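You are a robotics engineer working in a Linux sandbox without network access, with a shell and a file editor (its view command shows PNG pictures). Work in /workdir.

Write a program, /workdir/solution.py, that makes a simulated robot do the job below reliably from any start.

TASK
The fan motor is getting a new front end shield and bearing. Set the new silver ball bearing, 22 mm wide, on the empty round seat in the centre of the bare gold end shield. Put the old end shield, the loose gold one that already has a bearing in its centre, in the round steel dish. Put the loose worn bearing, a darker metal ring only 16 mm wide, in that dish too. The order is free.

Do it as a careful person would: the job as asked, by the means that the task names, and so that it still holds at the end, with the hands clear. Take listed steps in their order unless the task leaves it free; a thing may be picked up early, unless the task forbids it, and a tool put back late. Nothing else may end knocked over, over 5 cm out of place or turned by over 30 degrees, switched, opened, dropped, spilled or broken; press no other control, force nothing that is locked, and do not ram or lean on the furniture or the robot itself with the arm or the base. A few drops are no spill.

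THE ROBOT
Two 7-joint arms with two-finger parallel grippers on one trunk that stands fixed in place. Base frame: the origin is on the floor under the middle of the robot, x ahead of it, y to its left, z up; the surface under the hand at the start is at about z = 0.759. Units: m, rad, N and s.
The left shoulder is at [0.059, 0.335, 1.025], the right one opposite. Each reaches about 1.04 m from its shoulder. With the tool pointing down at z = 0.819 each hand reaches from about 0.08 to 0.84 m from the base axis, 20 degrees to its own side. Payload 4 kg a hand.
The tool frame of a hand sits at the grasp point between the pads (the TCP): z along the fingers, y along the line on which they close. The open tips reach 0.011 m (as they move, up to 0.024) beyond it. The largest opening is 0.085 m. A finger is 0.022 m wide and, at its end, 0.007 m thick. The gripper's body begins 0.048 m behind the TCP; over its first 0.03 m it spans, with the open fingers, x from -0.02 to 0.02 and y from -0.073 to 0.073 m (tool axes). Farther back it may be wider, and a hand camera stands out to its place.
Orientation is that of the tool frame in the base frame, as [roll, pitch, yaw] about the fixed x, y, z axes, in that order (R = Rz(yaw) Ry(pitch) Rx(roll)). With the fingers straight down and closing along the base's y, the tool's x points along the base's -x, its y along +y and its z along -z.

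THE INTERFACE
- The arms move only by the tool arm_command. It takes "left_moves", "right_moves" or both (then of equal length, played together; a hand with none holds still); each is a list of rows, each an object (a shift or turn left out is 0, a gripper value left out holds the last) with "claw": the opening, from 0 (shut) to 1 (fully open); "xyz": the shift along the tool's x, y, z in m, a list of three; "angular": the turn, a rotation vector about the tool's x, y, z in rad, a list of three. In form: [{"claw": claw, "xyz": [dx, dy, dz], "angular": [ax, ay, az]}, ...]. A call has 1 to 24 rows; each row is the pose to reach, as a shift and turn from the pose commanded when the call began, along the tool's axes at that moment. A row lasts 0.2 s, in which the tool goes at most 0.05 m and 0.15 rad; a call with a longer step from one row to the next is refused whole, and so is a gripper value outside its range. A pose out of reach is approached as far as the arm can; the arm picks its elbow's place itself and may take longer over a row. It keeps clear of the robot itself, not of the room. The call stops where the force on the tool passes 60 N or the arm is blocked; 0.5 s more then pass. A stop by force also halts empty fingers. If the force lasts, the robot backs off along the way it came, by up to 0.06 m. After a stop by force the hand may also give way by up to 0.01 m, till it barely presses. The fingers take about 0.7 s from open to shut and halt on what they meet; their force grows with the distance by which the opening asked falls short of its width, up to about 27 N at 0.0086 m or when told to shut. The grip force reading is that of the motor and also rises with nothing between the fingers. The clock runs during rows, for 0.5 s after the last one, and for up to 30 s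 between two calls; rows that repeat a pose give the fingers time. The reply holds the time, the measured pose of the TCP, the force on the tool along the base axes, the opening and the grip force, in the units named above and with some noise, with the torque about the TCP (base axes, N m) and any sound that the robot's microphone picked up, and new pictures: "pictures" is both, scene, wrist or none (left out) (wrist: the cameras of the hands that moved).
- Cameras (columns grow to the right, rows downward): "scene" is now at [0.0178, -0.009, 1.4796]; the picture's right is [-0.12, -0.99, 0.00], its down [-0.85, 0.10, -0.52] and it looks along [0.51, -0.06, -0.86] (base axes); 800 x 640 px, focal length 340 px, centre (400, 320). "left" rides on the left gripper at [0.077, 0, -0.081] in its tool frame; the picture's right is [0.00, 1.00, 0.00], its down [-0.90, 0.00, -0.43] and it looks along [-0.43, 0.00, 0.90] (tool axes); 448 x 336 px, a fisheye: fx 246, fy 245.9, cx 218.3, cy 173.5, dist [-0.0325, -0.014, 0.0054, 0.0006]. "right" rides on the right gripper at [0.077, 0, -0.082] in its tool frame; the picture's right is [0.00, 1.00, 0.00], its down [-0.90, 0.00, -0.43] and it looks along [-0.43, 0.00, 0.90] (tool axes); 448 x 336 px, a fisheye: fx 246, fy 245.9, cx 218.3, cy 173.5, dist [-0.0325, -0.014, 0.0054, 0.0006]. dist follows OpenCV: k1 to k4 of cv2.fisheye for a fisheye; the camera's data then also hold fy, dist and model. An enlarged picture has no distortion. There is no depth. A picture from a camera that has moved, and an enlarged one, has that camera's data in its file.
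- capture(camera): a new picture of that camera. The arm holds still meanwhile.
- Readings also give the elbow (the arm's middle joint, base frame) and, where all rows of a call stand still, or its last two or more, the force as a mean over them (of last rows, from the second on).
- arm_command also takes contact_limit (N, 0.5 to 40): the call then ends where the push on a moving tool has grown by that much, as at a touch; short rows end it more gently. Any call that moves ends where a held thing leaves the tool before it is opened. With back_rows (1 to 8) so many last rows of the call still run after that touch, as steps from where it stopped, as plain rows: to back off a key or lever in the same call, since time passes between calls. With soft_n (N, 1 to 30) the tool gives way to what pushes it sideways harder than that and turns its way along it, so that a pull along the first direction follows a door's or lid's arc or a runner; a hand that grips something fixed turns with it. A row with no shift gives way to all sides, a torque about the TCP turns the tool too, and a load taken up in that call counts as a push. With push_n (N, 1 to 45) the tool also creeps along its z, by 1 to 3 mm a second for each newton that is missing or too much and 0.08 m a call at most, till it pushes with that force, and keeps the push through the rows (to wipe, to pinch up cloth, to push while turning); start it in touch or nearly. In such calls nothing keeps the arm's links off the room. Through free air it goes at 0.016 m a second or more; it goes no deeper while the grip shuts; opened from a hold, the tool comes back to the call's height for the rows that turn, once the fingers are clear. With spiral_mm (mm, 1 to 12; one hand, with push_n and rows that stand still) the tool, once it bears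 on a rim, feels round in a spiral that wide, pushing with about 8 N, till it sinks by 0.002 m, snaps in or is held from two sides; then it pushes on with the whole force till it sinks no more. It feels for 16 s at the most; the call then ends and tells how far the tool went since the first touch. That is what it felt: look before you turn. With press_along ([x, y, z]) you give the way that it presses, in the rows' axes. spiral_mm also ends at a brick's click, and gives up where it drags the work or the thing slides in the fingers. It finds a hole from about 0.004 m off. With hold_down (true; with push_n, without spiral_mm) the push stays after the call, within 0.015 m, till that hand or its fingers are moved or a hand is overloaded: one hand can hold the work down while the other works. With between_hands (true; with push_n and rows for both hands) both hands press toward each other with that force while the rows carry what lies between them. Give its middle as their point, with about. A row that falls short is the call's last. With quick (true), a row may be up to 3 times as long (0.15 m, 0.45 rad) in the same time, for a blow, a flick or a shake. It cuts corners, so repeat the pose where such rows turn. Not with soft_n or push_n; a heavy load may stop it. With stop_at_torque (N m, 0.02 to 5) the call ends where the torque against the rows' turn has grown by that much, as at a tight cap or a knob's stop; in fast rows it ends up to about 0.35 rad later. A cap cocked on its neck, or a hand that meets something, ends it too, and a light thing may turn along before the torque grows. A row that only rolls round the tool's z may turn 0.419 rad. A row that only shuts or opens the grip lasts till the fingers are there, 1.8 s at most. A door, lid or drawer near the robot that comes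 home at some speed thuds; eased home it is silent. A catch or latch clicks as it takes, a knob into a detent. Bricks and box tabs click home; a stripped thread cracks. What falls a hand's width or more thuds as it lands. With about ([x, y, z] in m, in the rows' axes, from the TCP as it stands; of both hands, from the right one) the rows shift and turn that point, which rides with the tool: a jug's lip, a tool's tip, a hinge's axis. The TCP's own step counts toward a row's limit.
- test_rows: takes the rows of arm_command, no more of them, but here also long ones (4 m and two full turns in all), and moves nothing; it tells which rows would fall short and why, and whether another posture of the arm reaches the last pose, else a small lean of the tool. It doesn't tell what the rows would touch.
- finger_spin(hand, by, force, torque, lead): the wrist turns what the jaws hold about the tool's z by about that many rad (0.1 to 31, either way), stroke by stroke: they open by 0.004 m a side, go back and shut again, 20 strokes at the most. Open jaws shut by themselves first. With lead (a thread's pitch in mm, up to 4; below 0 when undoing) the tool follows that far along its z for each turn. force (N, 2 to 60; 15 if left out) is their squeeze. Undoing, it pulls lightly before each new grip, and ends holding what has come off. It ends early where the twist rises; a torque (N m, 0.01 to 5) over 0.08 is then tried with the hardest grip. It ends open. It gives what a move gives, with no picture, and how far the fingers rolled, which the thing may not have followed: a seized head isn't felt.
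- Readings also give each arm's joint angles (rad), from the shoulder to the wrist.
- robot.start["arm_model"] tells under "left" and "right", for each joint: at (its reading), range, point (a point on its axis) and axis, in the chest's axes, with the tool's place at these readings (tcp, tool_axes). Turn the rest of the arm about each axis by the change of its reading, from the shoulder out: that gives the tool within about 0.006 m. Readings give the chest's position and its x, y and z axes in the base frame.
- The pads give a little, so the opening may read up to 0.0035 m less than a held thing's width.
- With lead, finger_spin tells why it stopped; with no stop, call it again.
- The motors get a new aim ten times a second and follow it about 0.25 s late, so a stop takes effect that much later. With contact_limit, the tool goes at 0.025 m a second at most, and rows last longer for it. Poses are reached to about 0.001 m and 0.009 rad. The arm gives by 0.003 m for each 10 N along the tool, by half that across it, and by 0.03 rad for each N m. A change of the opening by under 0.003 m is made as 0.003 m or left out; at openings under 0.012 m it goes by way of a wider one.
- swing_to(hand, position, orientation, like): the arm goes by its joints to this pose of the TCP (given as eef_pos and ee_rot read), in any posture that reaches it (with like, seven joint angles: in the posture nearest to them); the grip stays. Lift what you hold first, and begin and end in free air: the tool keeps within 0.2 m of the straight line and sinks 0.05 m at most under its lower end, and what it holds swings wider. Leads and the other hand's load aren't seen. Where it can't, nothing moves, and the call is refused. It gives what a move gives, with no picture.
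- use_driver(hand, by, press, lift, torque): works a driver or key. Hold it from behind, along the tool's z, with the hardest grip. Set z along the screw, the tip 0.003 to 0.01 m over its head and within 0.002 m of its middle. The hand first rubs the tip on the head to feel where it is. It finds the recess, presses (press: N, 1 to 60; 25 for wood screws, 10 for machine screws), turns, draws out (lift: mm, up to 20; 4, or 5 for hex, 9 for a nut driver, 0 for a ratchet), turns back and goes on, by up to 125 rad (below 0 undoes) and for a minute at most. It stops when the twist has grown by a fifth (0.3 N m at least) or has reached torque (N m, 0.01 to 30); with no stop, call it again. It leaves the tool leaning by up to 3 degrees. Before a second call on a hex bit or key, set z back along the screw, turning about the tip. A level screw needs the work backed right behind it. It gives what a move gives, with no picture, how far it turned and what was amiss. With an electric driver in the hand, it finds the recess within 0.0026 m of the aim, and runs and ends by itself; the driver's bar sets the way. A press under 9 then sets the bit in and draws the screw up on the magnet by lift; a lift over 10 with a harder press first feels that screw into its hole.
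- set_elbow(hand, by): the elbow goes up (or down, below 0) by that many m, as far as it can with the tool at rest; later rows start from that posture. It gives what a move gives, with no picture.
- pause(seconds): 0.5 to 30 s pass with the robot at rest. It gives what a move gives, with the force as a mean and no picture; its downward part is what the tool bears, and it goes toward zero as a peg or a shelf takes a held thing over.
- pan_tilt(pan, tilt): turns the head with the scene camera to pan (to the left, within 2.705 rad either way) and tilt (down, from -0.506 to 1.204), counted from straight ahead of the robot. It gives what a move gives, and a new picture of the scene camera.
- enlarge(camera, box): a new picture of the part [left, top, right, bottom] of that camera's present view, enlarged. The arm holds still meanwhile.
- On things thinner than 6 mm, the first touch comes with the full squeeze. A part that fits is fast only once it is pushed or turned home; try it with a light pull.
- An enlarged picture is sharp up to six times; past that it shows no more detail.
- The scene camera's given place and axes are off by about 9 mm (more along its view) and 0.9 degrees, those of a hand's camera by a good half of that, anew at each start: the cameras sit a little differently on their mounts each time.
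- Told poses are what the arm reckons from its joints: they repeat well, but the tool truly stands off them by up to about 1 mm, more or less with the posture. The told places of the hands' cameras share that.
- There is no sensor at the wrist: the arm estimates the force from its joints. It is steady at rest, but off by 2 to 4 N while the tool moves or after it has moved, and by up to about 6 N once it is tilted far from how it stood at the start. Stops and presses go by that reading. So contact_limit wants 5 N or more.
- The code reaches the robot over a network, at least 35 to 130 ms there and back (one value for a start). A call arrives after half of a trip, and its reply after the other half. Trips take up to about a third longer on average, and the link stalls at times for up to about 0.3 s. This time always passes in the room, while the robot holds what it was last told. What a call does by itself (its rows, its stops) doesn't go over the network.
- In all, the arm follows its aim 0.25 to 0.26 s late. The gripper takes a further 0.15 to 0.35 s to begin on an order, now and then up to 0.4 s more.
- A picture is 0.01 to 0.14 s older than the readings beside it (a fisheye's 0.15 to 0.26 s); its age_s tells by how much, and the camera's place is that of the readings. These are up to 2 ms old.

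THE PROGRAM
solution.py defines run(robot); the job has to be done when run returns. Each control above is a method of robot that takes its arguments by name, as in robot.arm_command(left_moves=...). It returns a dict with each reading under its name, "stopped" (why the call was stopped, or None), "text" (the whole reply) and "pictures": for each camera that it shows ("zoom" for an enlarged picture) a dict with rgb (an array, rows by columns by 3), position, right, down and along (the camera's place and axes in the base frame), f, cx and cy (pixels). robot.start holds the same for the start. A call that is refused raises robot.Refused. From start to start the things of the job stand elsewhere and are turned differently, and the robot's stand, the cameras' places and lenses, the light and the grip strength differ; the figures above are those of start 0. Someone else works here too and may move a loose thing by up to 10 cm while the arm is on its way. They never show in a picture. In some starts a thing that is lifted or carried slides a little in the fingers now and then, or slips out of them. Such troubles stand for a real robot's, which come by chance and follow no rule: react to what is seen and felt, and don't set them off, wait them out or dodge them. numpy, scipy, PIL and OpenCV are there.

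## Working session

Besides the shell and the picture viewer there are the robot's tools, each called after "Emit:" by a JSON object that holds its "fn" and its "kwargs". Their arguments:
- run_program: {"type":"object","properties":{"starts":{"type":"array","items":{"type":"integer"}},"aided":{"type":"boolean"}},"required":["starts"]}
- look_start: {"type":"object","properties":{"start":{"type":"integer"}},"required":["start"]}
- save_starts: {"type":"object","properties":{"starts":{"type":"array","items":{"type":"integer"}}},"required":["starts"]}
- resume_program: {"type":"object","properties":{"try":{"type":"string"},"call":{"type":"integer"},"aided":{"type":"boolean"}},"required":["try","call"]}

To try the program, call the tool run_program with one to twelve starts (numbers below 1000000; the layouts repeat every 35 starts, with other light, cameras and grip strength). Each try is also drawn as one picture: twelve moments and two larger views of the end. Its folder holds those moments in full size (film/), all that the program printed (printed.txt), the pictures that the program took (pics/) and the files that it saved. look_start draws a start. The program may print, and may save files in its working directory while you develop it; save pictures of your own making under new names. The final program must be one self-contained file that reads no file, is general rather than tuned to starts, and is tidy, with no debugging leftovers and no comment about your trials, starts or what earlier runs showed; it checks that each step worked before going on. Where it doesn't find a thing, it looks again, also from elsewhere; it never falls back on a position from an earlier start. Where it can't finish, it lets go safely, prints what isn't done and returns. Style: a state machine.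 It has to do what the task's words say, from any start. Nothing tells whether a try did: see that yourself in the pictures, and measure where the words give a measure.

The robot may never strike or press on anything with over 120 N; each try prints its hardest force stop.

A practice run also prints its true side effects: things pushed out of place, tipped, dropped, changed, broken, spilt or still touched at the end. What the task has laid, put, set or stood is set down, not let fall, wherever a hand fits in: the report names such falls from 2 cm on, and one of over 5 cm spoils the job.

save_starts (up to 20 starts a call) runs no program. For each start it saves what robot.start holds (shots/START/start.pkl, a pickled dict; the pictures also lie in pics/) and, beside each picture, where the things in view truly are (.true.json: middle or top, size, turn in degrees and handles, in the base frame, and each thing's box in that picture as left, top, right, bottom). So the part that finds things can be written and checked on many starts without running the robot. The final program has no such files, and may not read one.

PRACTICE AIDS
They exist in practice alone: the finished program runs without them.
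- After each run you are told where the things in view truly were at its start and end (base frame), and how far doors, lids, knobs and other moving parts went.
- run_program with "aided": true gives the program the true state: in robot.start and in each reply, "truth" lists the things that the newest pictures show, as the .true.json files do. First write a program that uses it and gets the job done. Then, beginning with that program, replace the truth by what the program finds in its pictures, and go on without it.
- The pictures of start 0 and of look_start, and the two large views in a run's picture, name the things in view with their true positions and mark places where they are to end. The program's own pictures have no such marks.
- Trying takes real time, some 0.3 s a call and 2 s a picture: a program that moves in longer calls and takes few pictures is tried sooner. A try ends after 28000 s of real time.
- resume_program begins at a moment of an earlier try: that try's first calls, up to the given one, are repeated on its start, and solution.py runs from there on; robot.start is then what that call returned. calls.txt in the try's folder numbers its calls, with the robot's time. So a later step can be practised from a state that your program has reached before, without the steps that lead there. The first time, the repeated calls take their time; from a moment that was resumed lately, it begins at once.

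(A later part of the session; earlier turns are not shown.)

Emit:
{"fn": "run_program", "kwargs": {"starts": [10,11,12,13,14,18], "aided": true}}

```text
start 10: the program ran to its end; ended at 283 s after 188 calls; force stops 0; side effects: none; picture: runs/011_start10/film.png
truly, at the start (base frame, m): steel parts dish middle [0.715, -0.17, 0.781], turned -90.0 degrees; front end shield middle [0.84, 0.051, 0.772], turned -38.0 degrees; dish top [0.715, -0.17, 0.774], turned -90.0 degrees; new ball bearing middle [0.694, 0.134, 0.763], turned -162.0 degrees; bearing seat top [0.668, 0.031, 0.767], turned 107.0 degrees; bare end shield middle [0.668, 0.031, 0.772], turned 107.0 degrees; left front guard clip middle [0.848, 0.242, 0.838], turned to 90.0 degrees (shut 0.0, open 90.0); plain yoke clamp middle [0.768, -0.071, 0.763], turned 22.0 degrees
truly, at the end (base frame, m): worn bearing middle [0.739, -0.189, 0.777], turned -80.0 degrees; steel parts dish middle [0.715, -0.17, 0.781], turned -90.0 degrees; front end shield middle [0.701, -0.158, 0.786], turned -18.0 degrees; dish top [0.715, -0.17, 0.774], turned -90.0 degrees; new ball bearing middle [0.667, 0.031, 0.771], turned -101.0 degrees; bearing seat top [0.667, 0.031, 0.767], turned 107.0 degrees
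truly, parts that move: left front guard clip turns from 0 (shut) to 90 (open) degrees: 90 at the start, 90 to 90 on the way, 90 at the end; right front guard clip turns from 0 (shut) to 90 (open) degrees: 90 at the start, 90 to 90 on the way, 90 at the end; rotor shaft turns from 0 (shut) to 360 (open) degrees: 0 at the start, 0 to 0 on the way, 0 at the end
cal:Non gra:wor [inj 0.090] Dropped(carry#36) gra:wor gra:old [inj 0.135] Dropped(carry#85) gra:old gra:new [inj 0.058] Dropped(carry#141) gra:new t283 seat off 0.2

start 11: the program ran to its end; ended at 770 s after 463 calls; force stops 0; side effects: front shield tipped; picture: runs/011_start11/film.png
truly, at the start (base frame, m): worn bearing middle [0.727, 0.142, 0.763], turned -90.0 degrees; steel parts dish middle [0.627, -0.24, 0.781], turned 1.0 degrees; front end shield middle [0.74, 0.051, 0.772], turned -38.0 degrees; dish top [0.627, -0.24, 0.774], turned 1.0 degrees; new ball bearing middle [0.564, 0.148, 0.763], turned 1.0 degrees; bearing seat top [0.595, 0.03, 0.767], turned -90.0 degrees; plain yoke clamp middle [0.668, -0.071, 0.763], turned 22.0 degrees; steel-bushed yoke clamp middle [0.732, -0.304, 0.763], turned -40.0 degrees; bare end shield middle [0.595, 0.03, 0.772], turned -90.0 degrees; cross-head screwdriver middle [0.805, -0.222, 0.771], turned 43.0 degrees; left front guard clip middle [0.748, 0.242, 0.838], turned to 90.0 degrees (shut 0.0, open 90.0); meter switch middle [0.616, -0.56, 0.782], turned to 0.0 degrees (shut 0.0, open 90.0); green motor lead middle [0.816, -0.154, 0.768]; base cap middle [0.826, -0.271, 0.764], turned -90.0 degrees
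truly, at the end (base frame, m): steel parts dish middle [0.604, -0.212, 0.781], turned -12.0 degrees; front end shield middle [0.537, -0.032, 0.772], turned 116.0 degrees; dish top [0.604, -0.212, 0.774], turned -12.0 degrees; new ball bearing middle [0.597, 0.032, 0.77], turned 12.0 degrees; bearing seat top [0.597, 0.032, 0.767], turned -89.0 degrees; meter switch middle [0.616, -0.56, 0.782], turned to 0.0 degrees (shut 0.0, open 90.0)
truly, parts that move: left front guard clip turns from 0 (shut) to 90 (open) degrees: 90 at the start, 90 to 90 on the way, 90 at the end; meter switch turns from 0 (shut) to 90 (open) degrees: 0 at the start, 0 to 0 on the way, 0 at the end; right front guard clip turns from 0 (shut) to 90 (open) degrees: 90 at the start, 90 to 90 on the way, 90 at the end; rotor shaft turns from 0 (shut) to 360 (open) degrees: 0 at the start, 0 to 0 on the way, 0 at the end
Not done: the worn bearing isn't seen in its place in the dish: it could not be taken or would not stay.
Not done: the old end shield isn't seen in its place in the dish: the old end shield was not found.
Not done: the new bearing isn't seen in its place in the bare end shield: the new bearing was not found.
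cal:Non gra:wor [inj 0.081] Dropped(carry#35) gra:wor gra:wor gra:wor gra:wor gra:wor gra:wor gra:wor gra:old [inj 0.105] Dropped(carry#135) Missing(inspect#145) sea:old gra:new [inj 0.045] Dropped(carry#221) gra:new Missing(inspect#250) sea:new Missing(inspect#277) sea:new Missing(inspect#298) sea:new Missing(inspect#331) sea:new gra:new Missing(inspect#389) sea:new t770

start 12: the program ran to its end; ended at 484 s after 287 calls; force stops 0; side effects: dish was pushed out of place; picture: runs/011_start12/film.png
truly, at the start (base frame, m): steel parts dish middle [0.715, -0.17, 0.781], turned -90.0 degrees; front end shield middle [0.84, 0.051, 0.772], turned -38.0 degrees; dish top [0.715, -0.17, 0.774], turned -90.0 degrees; new ball bearing middle [0.71, 0.13, 0.763], turned -90.0 degrees; bearing seat top [0.695, 0.03, 0.767], turned -90.0 degrees
truly, at the end (base frame, m): worn bearing middle [0.745, -0.112, 0.777], turned -81.0 degrees; steel parts dish middle [0.718, -0.096, 0.781], turned -178.0 degrees; front end shield middle [0.834, -0.129, 0.772], turned -84.0 degrees; dish top [0.718, -0.096, 0.774], turned -178.0 degrees; new ball bearing middle [0.695, 0.029, 0.771], turned -128.0 degrees; bearing seat top [0.695, 0.029, 0.767], turned -90.0 degrees
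truly, parts that move: right front guard clip turns from 0 (shut) to 90 (open) degrees: 90 at the start, 90 to 90 on the way, 90 at the end; rotor shaft turns from 0 (shut) to 360 (open) degrees: 0 at the start, 0 to 0 on the way, 0 at the end
Not done: the old end shield isn't seen in its place in the dish: it could not be taken or would not stay.
cal:Non gra:wor [inj 0.073] Dropped(carry#35) gra:old [inj 0.085] Dropped(carry#59) gra:old gra:old gra:old gra:old gra:old Dropped(grasp#129) Missing(inspect#136) sea:dis gra:old gra:old Missing(inspect#188) sea:wor gra:wor gra:new [inj 0.034] Dropped(carry#241) gra:new t484 seat off 0.2

start 13: the program ran to its end; ended at 535 s after 257 calls; force stops 0; side effects: none; picture: runs/011_start13/film.png
truly, at the start (base frame, m): worn bearing middle [0.727, 0.142, 0.763], turned -90.0 degrees; steel parts dish middle [0.615, -0.17, 0.781], turned -90.0 degrees; front end shield middle [0.74, 0.051, 0.772], turned -38.0 degrees; dish top [0.615, -0.17, 0.774], turned -90.0 degrees; new ball bearing middle [0.609, 0.112, 0.763], turned -168.0 degrees; bearing seat top [0.595, 0.03, 0.767], turned -90.0 degrees; plain yoke clamp middle [0.668, -0.071, 0.763], turned 22.0 degrees; steel-bushed yoke clamp middle [0.732, -0.304, 0.763], turned -40.0 degrees; bare end shield middle [0.595, 0.03, 0.772], turned -90.0 degrees; cross-head screwdriver middle [0.805, -0.222, 0.771], turned 43.0 degrees; left front guard clip middle [0.748, 0.242, 0.838], turned to 90.0 degrees (shut 0.0, open 90.0); green motor lead middle [0.816, -0.154, 0.768]; base cap middle [0.826, -0.271, 0.764], turned -90.0 degrees; meter switch middle [0.616, -0.56, 0.782], turned to 0.0 degrees (shut 0.0, open 90.0)
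truly, at the end (base frame, m): worn bearing middle [0.586, -0.141, 0.777], turned -133.0 degrees; steel parts dish middle [0.615, -0.17, 0.781], turned -90.0 degrees; front end shield middle [0.665, -0.123, 0.814], turned -41.0 degrees; dish top [0.615, -0.17, 0.774], turned -90.0 degrees; new ball bearing middle [0.6, 0.034, 0.77], turned -149.0 degrees; bearing seat top [0.603, 0.019, 0.767], turned -75.0 degrees; meter switch middle [0.616, -0.56, 0.782], turned to 0.0 degrees (shut 0.0, open 90.0)
truly, parts that move: left front guard clip turns from 0 (shut) to 90 (open) degrees: 90 at the start, 90 to 90 on the way, 90 at the end; meter switch turns from 0 (shut) to 90 (open) degrees: 0 at the start, 0 to 0 on the way, 0 at the end; right front guard clip turns from 0 (shut) to 90 (open) degrees: 90 at the start, 90 to 90 on the way, 90 at the end; rotor shaft turns from 0 (shut) to 360 (open) degrees: 0 at the start, 0 to 0 on the way, 0 at the end
Not done: the old end shield isn't seen in its place in the dish: the old end shield was not found.
Not done: the new bearing isn't seen in its place in the bare end shield: it could not be taken or would not stay.
cal:Non gra:wor [inj 0.062] Dropped(carry#35) gra:old [inj 0.070] Dropped(carry#55) Missing(inspect#67) sea:old gra:new [inj 0.022] Dropped(carry#162) gra:new Dropped(grasp#175) gra:new gra:new gra:new gra:new gra:new gra:new t535 seat off 19.8

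start 14: the program ran to its end; ended at 250 s after 170 calls; force stops 0; side effects: none; picture: runs/011_start14/film.png
truly, at the start (base frame, m): worn bearing middle [0.727, 0.192, 0.763], turned -90.0 degrees; steel parts dish middle [0.615, -0.12, 0.781], turned -90.0 degrees; front end shield middle [0.74, 0.101, 0.772], turned -38.0 degrees; dish top [0.615, -0.12, 0.774], turned -90.0 degrees; new ball bearing middle [0.61, 0.18, 0.763], turned -90.0 degrees; bearing seat top [0.587, 0.1, 0.767], turned 30.0 degrees; left front guard clip middle [0.748, 0.292, 0.838], turned to 90.0 degrees (shut 0.0, open 90.0); bare end shield middle [0.587, 0.1, 0.772], turned 30.0 degrees; plain yoke clamp middle [0.668, -0.021, 0.763], turned 22.0 degrees; motor cover middle [0.814, 0.236, 0.865], turned -3.0 degrees; steel-bushed yoke clamp middle [0.732, -0.254, 0.763], turned -40.0 degrees; cross-head screwdriver middle [0.805, -0.172, 0.771], turned 43.0 degrees
truly, at the end (base frame, m): worn bearing middle [0.645, -0.144, 0.777], turned -113.0 degrees; steel parts dish middle [0.615, -0.12, 0.781], turned -90.0 degrees; front end shield middle [0.603, -0.1, 0.786], turned -53.0 degrees; dish top [0.615, -0.12, 0.774], turned -90.0 degrees; new ball bearing middle [0.588, 0.1, 0.771], turned -10.0 degrees; bearing seat top [0.588, 0.1, 0.767], turned 29.0 degrees; meter switch middle [0.616, -0.51, 0.782], turned to 0.0 degrees (shut 0.0, open 90.0); left front guard clip middle [0.748, 0.292, 0.838], turned to 90.0 degrees (shut 0.0, open 90.0)
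truly, parts that move: left front guard clip turns from 0 (shut) to 90 (open) degrees: 90 at the start, 90 to 90 on the way, 90 at the end; meter switch turns from 0 (shut) to 90 (open) degrees: 0 at the start, 0 to 0 on the way, 0 at the end; right front guard clip turns from 0 (shut) to 90 (open) degrees: 90 at the start, 90 to 90 on the way, 90 at the end; rotor shaft turns from 0 (shut) to 360 (open) degrees: 0 at the start, 0 to 0 on the way, 0 at the end
cal:Non gra:wor [inj 0.240] Dropped(carry#35) gra:wor gra:old [inj 0.050] Dropped(carry#83) gra:new [inj 0.012] Dropped(carry#112) gra:new gra:new t250 seat off 0.1

start 18: the program ran to its end; ended at 325 s after 196 calls; force stops 0; side effects: none; picture: runs/011_start18/film.png
truly, at the start (base frame, m): steel parts dish middle [0.715, -0.17, 0.781], turned -90.0 degrees; front end shield middle [0.84, 0.051, 0.772], turned -38.0 degrees; dish top [0.715, -0.17, 0.774], turned -90.0 degrees; new ball bearing middle [0.729, 0.144, 0.763], turned 23.0 degrees; bearing seat top [0.695, 0.03, 0.767], turned -90.0 degrees
truly, at the end (base frame, m): steel parts dish middle [0.715, -0.17, 0.781], turned -90.0 degrees; front end shield middle [0.724, -0.147, 0.791], turned -37.0 degrees; dish top [0.715, -0.17, 0.774], turned -90.0 degrees; new ball bearing middle [0.695, 0.03, 0.771], turned 27.0 degrees; bearing seat top [0.695, 0.03, 0.767], turned -90.0 degrees
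truly, parts that move: right front guard clip turns from 0 (shut) to 90 (open) degrees: 90 at the start, 90 to 90 on the way, 90 at the end; rotor shaft turns from 0 (shut) to 360 (open) degrees: 0 at the start, 0 to 0 on the way, 0 at the end; meter switch turns from 0 (shut) to 90 (open) degrees: 0 at the start, 0 to 0 on the way, 0 at the end; left front guard clip turns from 0 (shut) to 90 (open) degrees: 90 at the start, 90 to 90 on the way, 90 at the end
Not done: the worn bearing isn't seen in its place in the dish: the worn bearing was not found.
cal:Non gra:wor [inj 0.020] Dropped(carry#36) gra:old [inj 0.025] Dropped(carry#56) Missing(inspect#73) sea:wor gra:new [inj 0.003] Dropped(carry#177) t325 seat off 0.2
```

```bash
cd /workdir; ls; ls dev runs; cat dev/build.sh; cat dev/p1_head.py dev/p2_vision.py
```

```text
dev
mont.py
pics
runs
shots
solution.py
start0
tab.py
dev:
build.sh
e1.py
e2.py
e3.py
e4.py
e5.py
e6.py
ev.py
final.py
g1.py
g2.py
geo.py
inj.py
keys.py
lib0.py
mont.py
mounts.pkl
old_aided_solution.py
p1_head.py
p2_vision.py
p3_hand.py
p4_arm.py
p5_scene.py
p6_job.py
quiet.py
summ.py
t1.py
t2.py
t3.py
trace.py
v0.py

runs:
002_start1
004_start0
005_start0
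006_start0
007_start33
008_start15
008_start16
008_start17
008_start2
008_start20
008_start27
008_start31
008_start7
009_start0
010_start1
010_start15
010_start3
010_start4
010_start5
010_start6
010_start8
010_start9
011_start10
011_start11
011_start12
011_start13
011_start14
011_start18
#!/bin/bash
# build.sh [final]
cd /workdir; cat dev/p1_head.py dev/p2_vision.py dev/p3_hand.py dev/p4_arm.py dev/p5_scene.py dev/p6_job.py > dev/final.py
if [ "$1" = final ]; then cp dev/final.py solution.py; else cat dev/final.py dev/trace.py dev/keys.py $2 > solution.py; fi
python3 -c "import ast;ast.parse(open('solution.py').read())"; wc -l dev/final.py
"""Fit a fan motor's new bearing and put the old parts in the dish.

The head camera finds the parts, the left hand's camera measures them by their
edges, and the left hand moves them one by one.  A state machine runs the job;
each step is checked by sight or by touch before the next one begins.
"""
from collections import Counter
from dataclasses import dataclass, field, replace
from enum import Enum, auto
from itertools import product

import cv2
import numpy as np
from scipy.optimize import least_squares
from scipy.spatial.transform import Rotation

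BENCH = 0.760                    # height of the cloth that the parts lie on
SEAT_HEIGHT = 0.0072             # of the seat, over the foot of an end shield
DISH_FLOOR = 0.014               # of the dish's floor, over its foot
UP = np.array([0.0, 0.0, 1.0])


# ------------------------------------------------------------------ geometry

def turn(vector):
    return Rotation.from_rotvec(vector).as_matrix()


def heading(angle):
    return np.array([np.cos(angle), np.sin(angle), 0.0])


def azimuth_of(vector):
    return np.arctan2(vector[1], vector[0])


def wrap(angle, period=2 * np.pi):
    return (angle + period / 2) % period - period / 2


def apart(a, b):
    """Horizontal distance between points."""
    return np.linalg.norm((a - b)[..., :2], axis=-1)


def at_height(point, height):
    return np.array([point[0], point[1], height])


def over(value):
    """By how many millimetres a length is above zero."""
    return 1000 * max(0.0, value)


@dataclass
class Pose:
    """A frame: the tool's, or a part's with the origin in the middle of its foot."""
    position: np.ndarray
    axes: np.ndarray = field(default_factory=lambda: np.eye(3))
    quality: float = 0.0         # of a part that was seen: the share of its edges found

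    def __matmul__(self, other):
        return Pose(self.carry(other.position), self.axes @ other.axes)

    def inverse(self):
        return Pose(-self.axes.T @ self.position, self.axes.T)

    def carry(self, points):
        return points @ self.axes.T + self.position

    def shifted(self, shift):
        return replace(self, position=self.position + shift)

    def raised_to(self, height):
        return replace(self, position=at_height(self.position, height))

    def step_to(self, other):
        """The shift and the turn that lead to another pose, in this one's axes."""
        step = self.inverse() @ other
        return step.position, Rotation.from_matrix(step.axes).as_rotvec()

    @property
    def slant(self):
        return float(np.arccos(np.clip(self.axes[2, 2], -1.0, 1.0)))

    @property
    def yaw(self):
        return azimuth_of(self.axes[:, 0])


# ----------------------------------------------------------------- the parts

FLANGE_HALF, FLANGE_CORNER = 0.0362, 0.015


def arc(radius, height, count, centre=(0.0, 0.0), span=2 * np.pi):
    """Points on an edge, each with the edge's direction."""
    angles = (np.arange(count) + 0.5) * span / count
    return np.array([[[*centre, height] + radius * heading(a), heading(a + np.pi / 2)] for a in angles])


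def flange(height):
    """The rounded square rim of an end shield, and its four screw holes."""
    side = [[[FLANGE_HALF, s / 1000, height], [0.0, 1.0, 0.0]] for s in (-20, -17, -14, -11, 11, 14, 17, 20)]
    quarter = np.vstack([side, arc(FLANGE_CORNER, height, 12, (FLANGE_HALF - FLANGE_CORNER,) * 2, np.pi / 2),
                         arc(0.00185, height, 12, (0.0279, 0.0279))])
    return np.vstack([quarter @ turn(UP * k * np.pi / 2) for k in range(4)])


@dataclass(frozen=True, eq=False)
class Shape:
    edges: np.ndarray            # by which it is known in a picture
    grain: float                 # the size of the detail by which it is searched for
    least: float                 # the share of its edges that has to show
    height: float
    girth: tuple                 # outer radius at the foot and at the top
    bore: tuple = (-1.0, -1.0)   # inner radius likewise, of a hollow thing
    square: bool = False

    @property
    def radius(self):
        return float(np.hypot(*self.edges[:, 0, :2].T).max())

    @property
    def width(self):
        return 2 * self.girth[0]

    def outline(self, pose):
        """Edge points and their directions in the base frame."""
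        return pose.carry(self.edges[:, 0]), self.edges[:, 1] @ pose.axes.T

    def top(self, pose):
        return pose.carry(UP * self.height)

    def hull(self):
        return np.vstack([self.edges[::2, 0], arc(self.girth[0], 0.0, 36)[:, 0]])

    def clearance(self, pose, points):
        """How far the nearest of some points is from the thing's wall; below 0 inside it."""
        local = pose.inverse().carry(points)
        radius, z = np.hypot(local[:, 0], local[:, 1]), local[:, 2]
        outside = radius - np.interp(z, (0.0, self.height), self.girth)
        if self.square:
            beyond = np.maximum(abs(local[:, :2]) - (FLANGE_HALF - FLANGE_CORNER), 0.0)
            outside = np.hypot(*beyond.T) - FLANGE_CORNER
        inside = np.interp(z, (0.0, self.height), self.bore) - radius
        return float(np.max([outside, inside, z - self.height], axis=0).min())


NEW, WORN, OLD, BARE, DISH = "new bearing", "worn bearing", "old end shield", "bare end shield", "dish"
SHIELD = Shape(flange(0.023), grain=0.0008, least=0.42, height=0.024,
               girth=(0.035, 0.035), bore=(0.032, 0.032), square=True)
SHAPES = {
    DISH: Shape(np.vstack([arc(0.0743, 0.042, 120), arc(0.0627, DISH_FLOOR, 60)]), grain=0.0018, least=0.5,
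                height=0.042, girth=(0.066, 0.077), bore=(0.057, 0.071)),
    OLD: SHIELD,
    BARE: SHIELD,
    NEW: Shape(np.vstack([arc(radius, 0.007, 40) for radius in (0.00392, 0.0058, 0.00911, 0.01065)]),
               grain=0.0004, least=0.6, height=0.007, girth=(0.011, 0.011)),
    WORN: Shape(np.vstack([arc(0.00395, 0.006, 30), arc(0.00795, 0.006, 60)]),
                grain=0.0004, least=0.52, height=0.006, girth=(0.008, 0.008)),
}
DESTINATION = {WORN: DISH, OLD: DISH, NEW: BARE}


# -------------------------------------------------------------------- vision

def pixels(camera, local):
    """Where points in a camera's own axes show in its picture."""
    x, y, z = np.moveaxis(local, -1, 0)
    scale = 1.0 / np.maximum(z, 1e-3)
    if camera.get("model") == "fisheye":
        radius = np.hypot(x, y) + 1e-9
        angle = np.arctan2(radius, z)
        scale = angle * np.polyval([*camera["dist"][::-1], 1.0], angle ** 2) / radius
    return np.stack([camera["cx"] + camera["f"] * x * scale,
                     camera["cy"] + camera.get("fy", camera["f"]) * y * scale], -1)


def camera_pose(picture):
    axes = np.column_stack([picture["right"], picture["down"], picture["along"]])
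    return Pose(np.array(picture["position"], float), Rotation.from_matrix(axes).as_matrix())


def sample(image, uv):
    uv = uv.astype(np.float32)
    return cv2.remap(image, uv[..., 0], uv[..., 1], cv2.INTER_LINEAR)


class View:
    """A picture, with the means to find parts in it by their edges."""

    def __init__(self, picture, correction, blockers=()):
        self.picture = picture
        self.camera = camera_pose(picture) @ correction
        self.image = cv2.GaussianBlur(picture["rgb"].astype(np.float32), (0, 0), 0.9)
        self.gx = cv2.Sobel(self.image, -1, 1, 0) / 8
        self.gy = cv2.Sobel(self.image, -1, 0, 1) / 8
        self.noise = max(0.5, float(np.percentile(np.hypot(self.gx, self.gy).sum(2) / 1.7, 30)))
        self.clear = np.zeros(self.image.shape[:2], np.float32)
        self.clear[3:-3, 3:-3] = 1.0
        for corners in blockers:
            hull = cv2.convexHull(np.clip(self.project(corners), -2e4, 2e4).astype(np.int32))
            cv2.fillConvexPoly(self.clear, hull, 0.0)

    def project(self, points):
        return pixels(self.picture, (points - self.camera.position) @ self.camera.axes)

    def scale(self, point):
        """Pixels to the metre at a point."""
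        return self.picture["f"] / max(0.02, (point - self.camera.position) @ self.camera.axes[:, 2])

    def onto(self, points, height):
        """Follow the lines of sight through points to a level plane."""
        rays = points - self.camera.position
        return self.camera.position + rays * ((height - self.camera.position[2]) / rays[..., 2:])

    def propose(self, shape, centre, span, attitudes, count):
        """The poses near a place at which the picture's edges run most like the shape's."""
        level = centre[2] + shape.height
        step, rim = shape.grain, int(1.2 * shape.radius / shape.grain)
        ticks = np.arange(-int(span / step) - rim, int(span / step) + rim + 1) * step
        grid = np.stack(np.broadcast_arrays(centre[0] + ticks, centre[1] + ticks[:, None], level), -1)
        uv = self.project(grid)
        plan = sample(cv2.GaussianBlur(self.image, (0, 0), 0.3 * step * self.scale(centre)), uv)
        gx, gy = cv2.Sobel(plan, -1, 1, 0), cv2.Sobel(plan, -1, 0, 1)
        lines = cv2.Canny(gx.astype(np.int16), gy.astype(np.int16), 15, 40, L2gradient=True) / np.float32(255)
        weight = lines * cv2.erode(sample(self.clear, uv), np.ones((5, 5))) / ((gx * gx + gy * gy).sum(2) + 1)
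        even, odd = (2.5 * cv2.GaussianBlur(part.sum(2) * weight, (0, 0), 1.0)
                     for part in (gx * gx - gy * gy, 2 * gx * gy))
        middle = np.array([centre[0], centre[1], level])
        scores = []
        for axes in attitudes:
            points, directions = shape.outline(Pose(middle - axes @ UP * shape.height, axes))
            flat = self.onto(points, level)
            along = (self.onto(points + 1e-4 * directions, level) - flat) @ [1, 1j, 0]
            cells = np.clip(np.round((flat - middle)[:, :2] / step).astype(int) + rim, 0, 2 * rim)
            kernel = np.zeros((2 * rim + 1,) * 2, complex)
            np.add.at(kernel, (cells[:, 1], cells[:, 0]), -(along / abs(along)) ** 2 / len(cells))
            score = cv2.filter2D(even, -1, kernel.real) + cv2.filter2D(odd, -1, kernel.imag)
            scores.append(score[rim:-rim, rim:-rim])
        best, which = np.max(scores, 0), np.argmax(scores, 0)
        poses = []
        for _ in range(count):
            row, column = np.unravel_index(best.argmax(), best.shape)
            if best[row, column] < 0.12:
                break
            axes = attitudes[which[row, column]]
            poses.append(Pose(grid[row + rim, column + rim] - axes @ UP * shape.height, axes))
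            cv2.circle(best, (int(column), int(row)), rim // 2, -1.0, -1)
        return poses

    def edges_near(self, shape, pose, window):
        """For each edge point: its pixel, its normal, and how far along that an edge lies."""
        points, directions = shape.outline(pose)
        uv = self.project(points)
        normal = (self.project(points + 1e-4 * directions) - uv)[:, ::-1] * [1, -1]
        normal /= np.linalg.norm(normal, axis=1, keepdims=True) + 1e-12
        offsets = np.arange(-int(2 * window) - 1, int(2 * window) + 2) / 2
        track = uv[:, None] + offsets[:, None] * normal[:, None]
        gx, gy = sample(self.gx, track), sample(self.gy, track)
        nx, ny = normal[:, 0, None, None], normal[:, 1, None, None]
        across = np.linalg.norm(gx * nx + gy * ny, axis=2)
        askew = np.linalg.norm(gx * ny - gy * nx, axis=2)
        left, here, right = across[:, :-2], across[:, 1:-1], across[:, 2:]
        edge = (here >= left) & (here >= right) & (here > 2 * self.noise) & (here > 2 * askew[:, 1:-1])
        pick = np.arange(len(uv)), (edge * here * (1 - 0.5 * (offsets[1:-1] / window) ** 2)).argmax(1)
        bend = np.minimum(left[pick] - 2 * here[pick] + right[pick], -1e-6)
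        offset = offsets[1:-1][pick[1]] + np.clip(0.25 * (left[pick] - right[pick]) / bend, -0.5, 0.5)
        visible = sample(self.clear, uv[None])[0] > 0.9
        return uv, normal, offset, edge[pick] & visible, visible

    def fit(self, shape, pose, slack):
        """Draw a pose onto the edges; slack is the leeway of its height and of its slant."""
        start, scale = pose, self.scale(pose.position)
        tolerance = max(0.9, 0.5 * shape.grain * scale)
        stiffness = 1.0 / np.array([0.1, 0.1, slack[0], slack[1], slack[1], 1.0 if shape.square else 1e-3])
        change = np.zeros(6)

        def posed(values):
            axes = turn(values[3:]) @ start.axes
            return Pose(shape.top(start) + values[:3] - axes @ UP * shape.height, axes)

        for width in (5, 4, 3, 2, 2, 1.5, 1, 1):
            uv, normal, offset, found, _ = self.edges_near(shape, posed(change), width * tolerance)
            slopes = np.column_stack([
                ((self.project(shape.outline(posed(change + step))[0]) - uv) * normal).sum(1) / 1e-5
                for step in np.eye(6) * 1e-5])
            step = np.zeros(6)
            for _ in range(4):
                weight = found / (tolerance ** 2 + ((offset - slopes @ step) * 4 / width) ** 2)
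                step = np.linalg.solve((slopes.T * weight) @ slopes + np.diag(stiffness ** 2),
                                       (slopes.T * weight) @ offset - stiffness ** 2 * change)
            change += step
        pose = posed(change)
        _, _, offset, found, visible = self.edges_near(shape, pose, 1.5 * tolerance)
        pose.quality = (found & (abs(offset) < tolerance)).sum() / max(visible.sum(), 0.5 * len(visible))
        return pose

    def find(self, shape, centre, span, attitudes=(np.eye(3),), slack=(0.005, 0.05), count=3):
        """Poses of the shape near a place, the best first."""
        if shape.square:
            attitudes = [axes @ turn(UP * a) for axes in attitudes for a in np.arange(15) * np.pi / 30]
        poses = [self.fit(shape, guess, slack) for guess in self.propose(shape, centre, span, attitudes, count)]
        return sorted(poses, key=lambda pose: -pose.quality)

    def shows_bearing_in(self, shield):
        rings = self.find(SHAPES[NEW], shield.position, 0.004, count=1)
        return any(pose.quality > 0.55 for pose in rings)


def mount_correction(sightings):
    """How the hand camera truly sits on its mount, where the bearing's top then is, and the misfit.

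    Each sighting is a told pose of the camera with the top of the new bearing in its axes.
    """
    def misfit(values):
        correction = Pose(values[:3], turn(values[3:6]))
        gaps = [(camera @ correction).carry(point) - values[6:] for camera, point in sightings]
        sunk = values[8] - BENCH - SHAPES[NEW].height
        return np.concatenate([values[:3] / [0.004, 0.004, 0.012], values[3:6] / 0.008,
                               [sunk / 0.0005], np.ravel(gaps) / 0.0002])

    camera, point = sightings[-1]
    best = least_squares(misfit, np.concatenate([np.zeros(6), camera.carry(point)]), x_scale=1e-3)
    return Pose(best.x[:3], turn(best.x[3:6])), best.x[6:], 0.0002 * float(np.sqrt(np.mean(best.fun[7:] ** 2)))


class Booth:
    """The room there is to work in, from a picture of the head camera."""
    CELL = 0.004
    XS, YS = np.arange(0.3, 1.1, CELL), np.arange(-0.7, 0.7, CELL)

    def __init__(self, view, back=np.inf):
        uv = view.project(np.stack(np.broadcast_arrays(self.XS[:, None], self.YS, BENCH), -1))
        _, green, blue = np.moveaxis(sample(view.image, uv), -1, 0)
        wall = (blue > 1.8 * green) & (green < 0.3 * np.percentile(green, 80))
        walled = self.YS[wall[(self.XS > 0.65) & (self.XS < 0.9)].mean(0) > 0.6]
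        self.left = walled[walled > 0.1].min(initial=0.45)
        self.right = walled[walled < -0.1].max(initial=-0.45)
        self.back = back         # behind it, tall things may stand
        self.busy = (sample(np.hypot(view.gx, view.gy).max(2), uv) > 7).astype(np.float32)

    def clutter(self, points, radius):
        """The share of the bench within a radius of each point that isn't plain cloth."""
        cells = np.stack([points[..., 1] - self.YS[0], points[..., 0] - self.XS[0]], -1) / self.CELL
        return sample(cv2.GaussianBlur(self.busy, (0, 0), 0.6 * radius / self.CELL), cells)

    def crowding(self, points):
        """A cost for points that come near the walls or the things at the back."""
        low = points[points[:, 2] < BENCH + 0.2]
        room = min(self.left - points[:, 1].max(), points[:, 1].min() - self.right)
        return over(0.03 - room) + 0.4 * over(low[:, 0].max(initial=0.0) - self.back)
```

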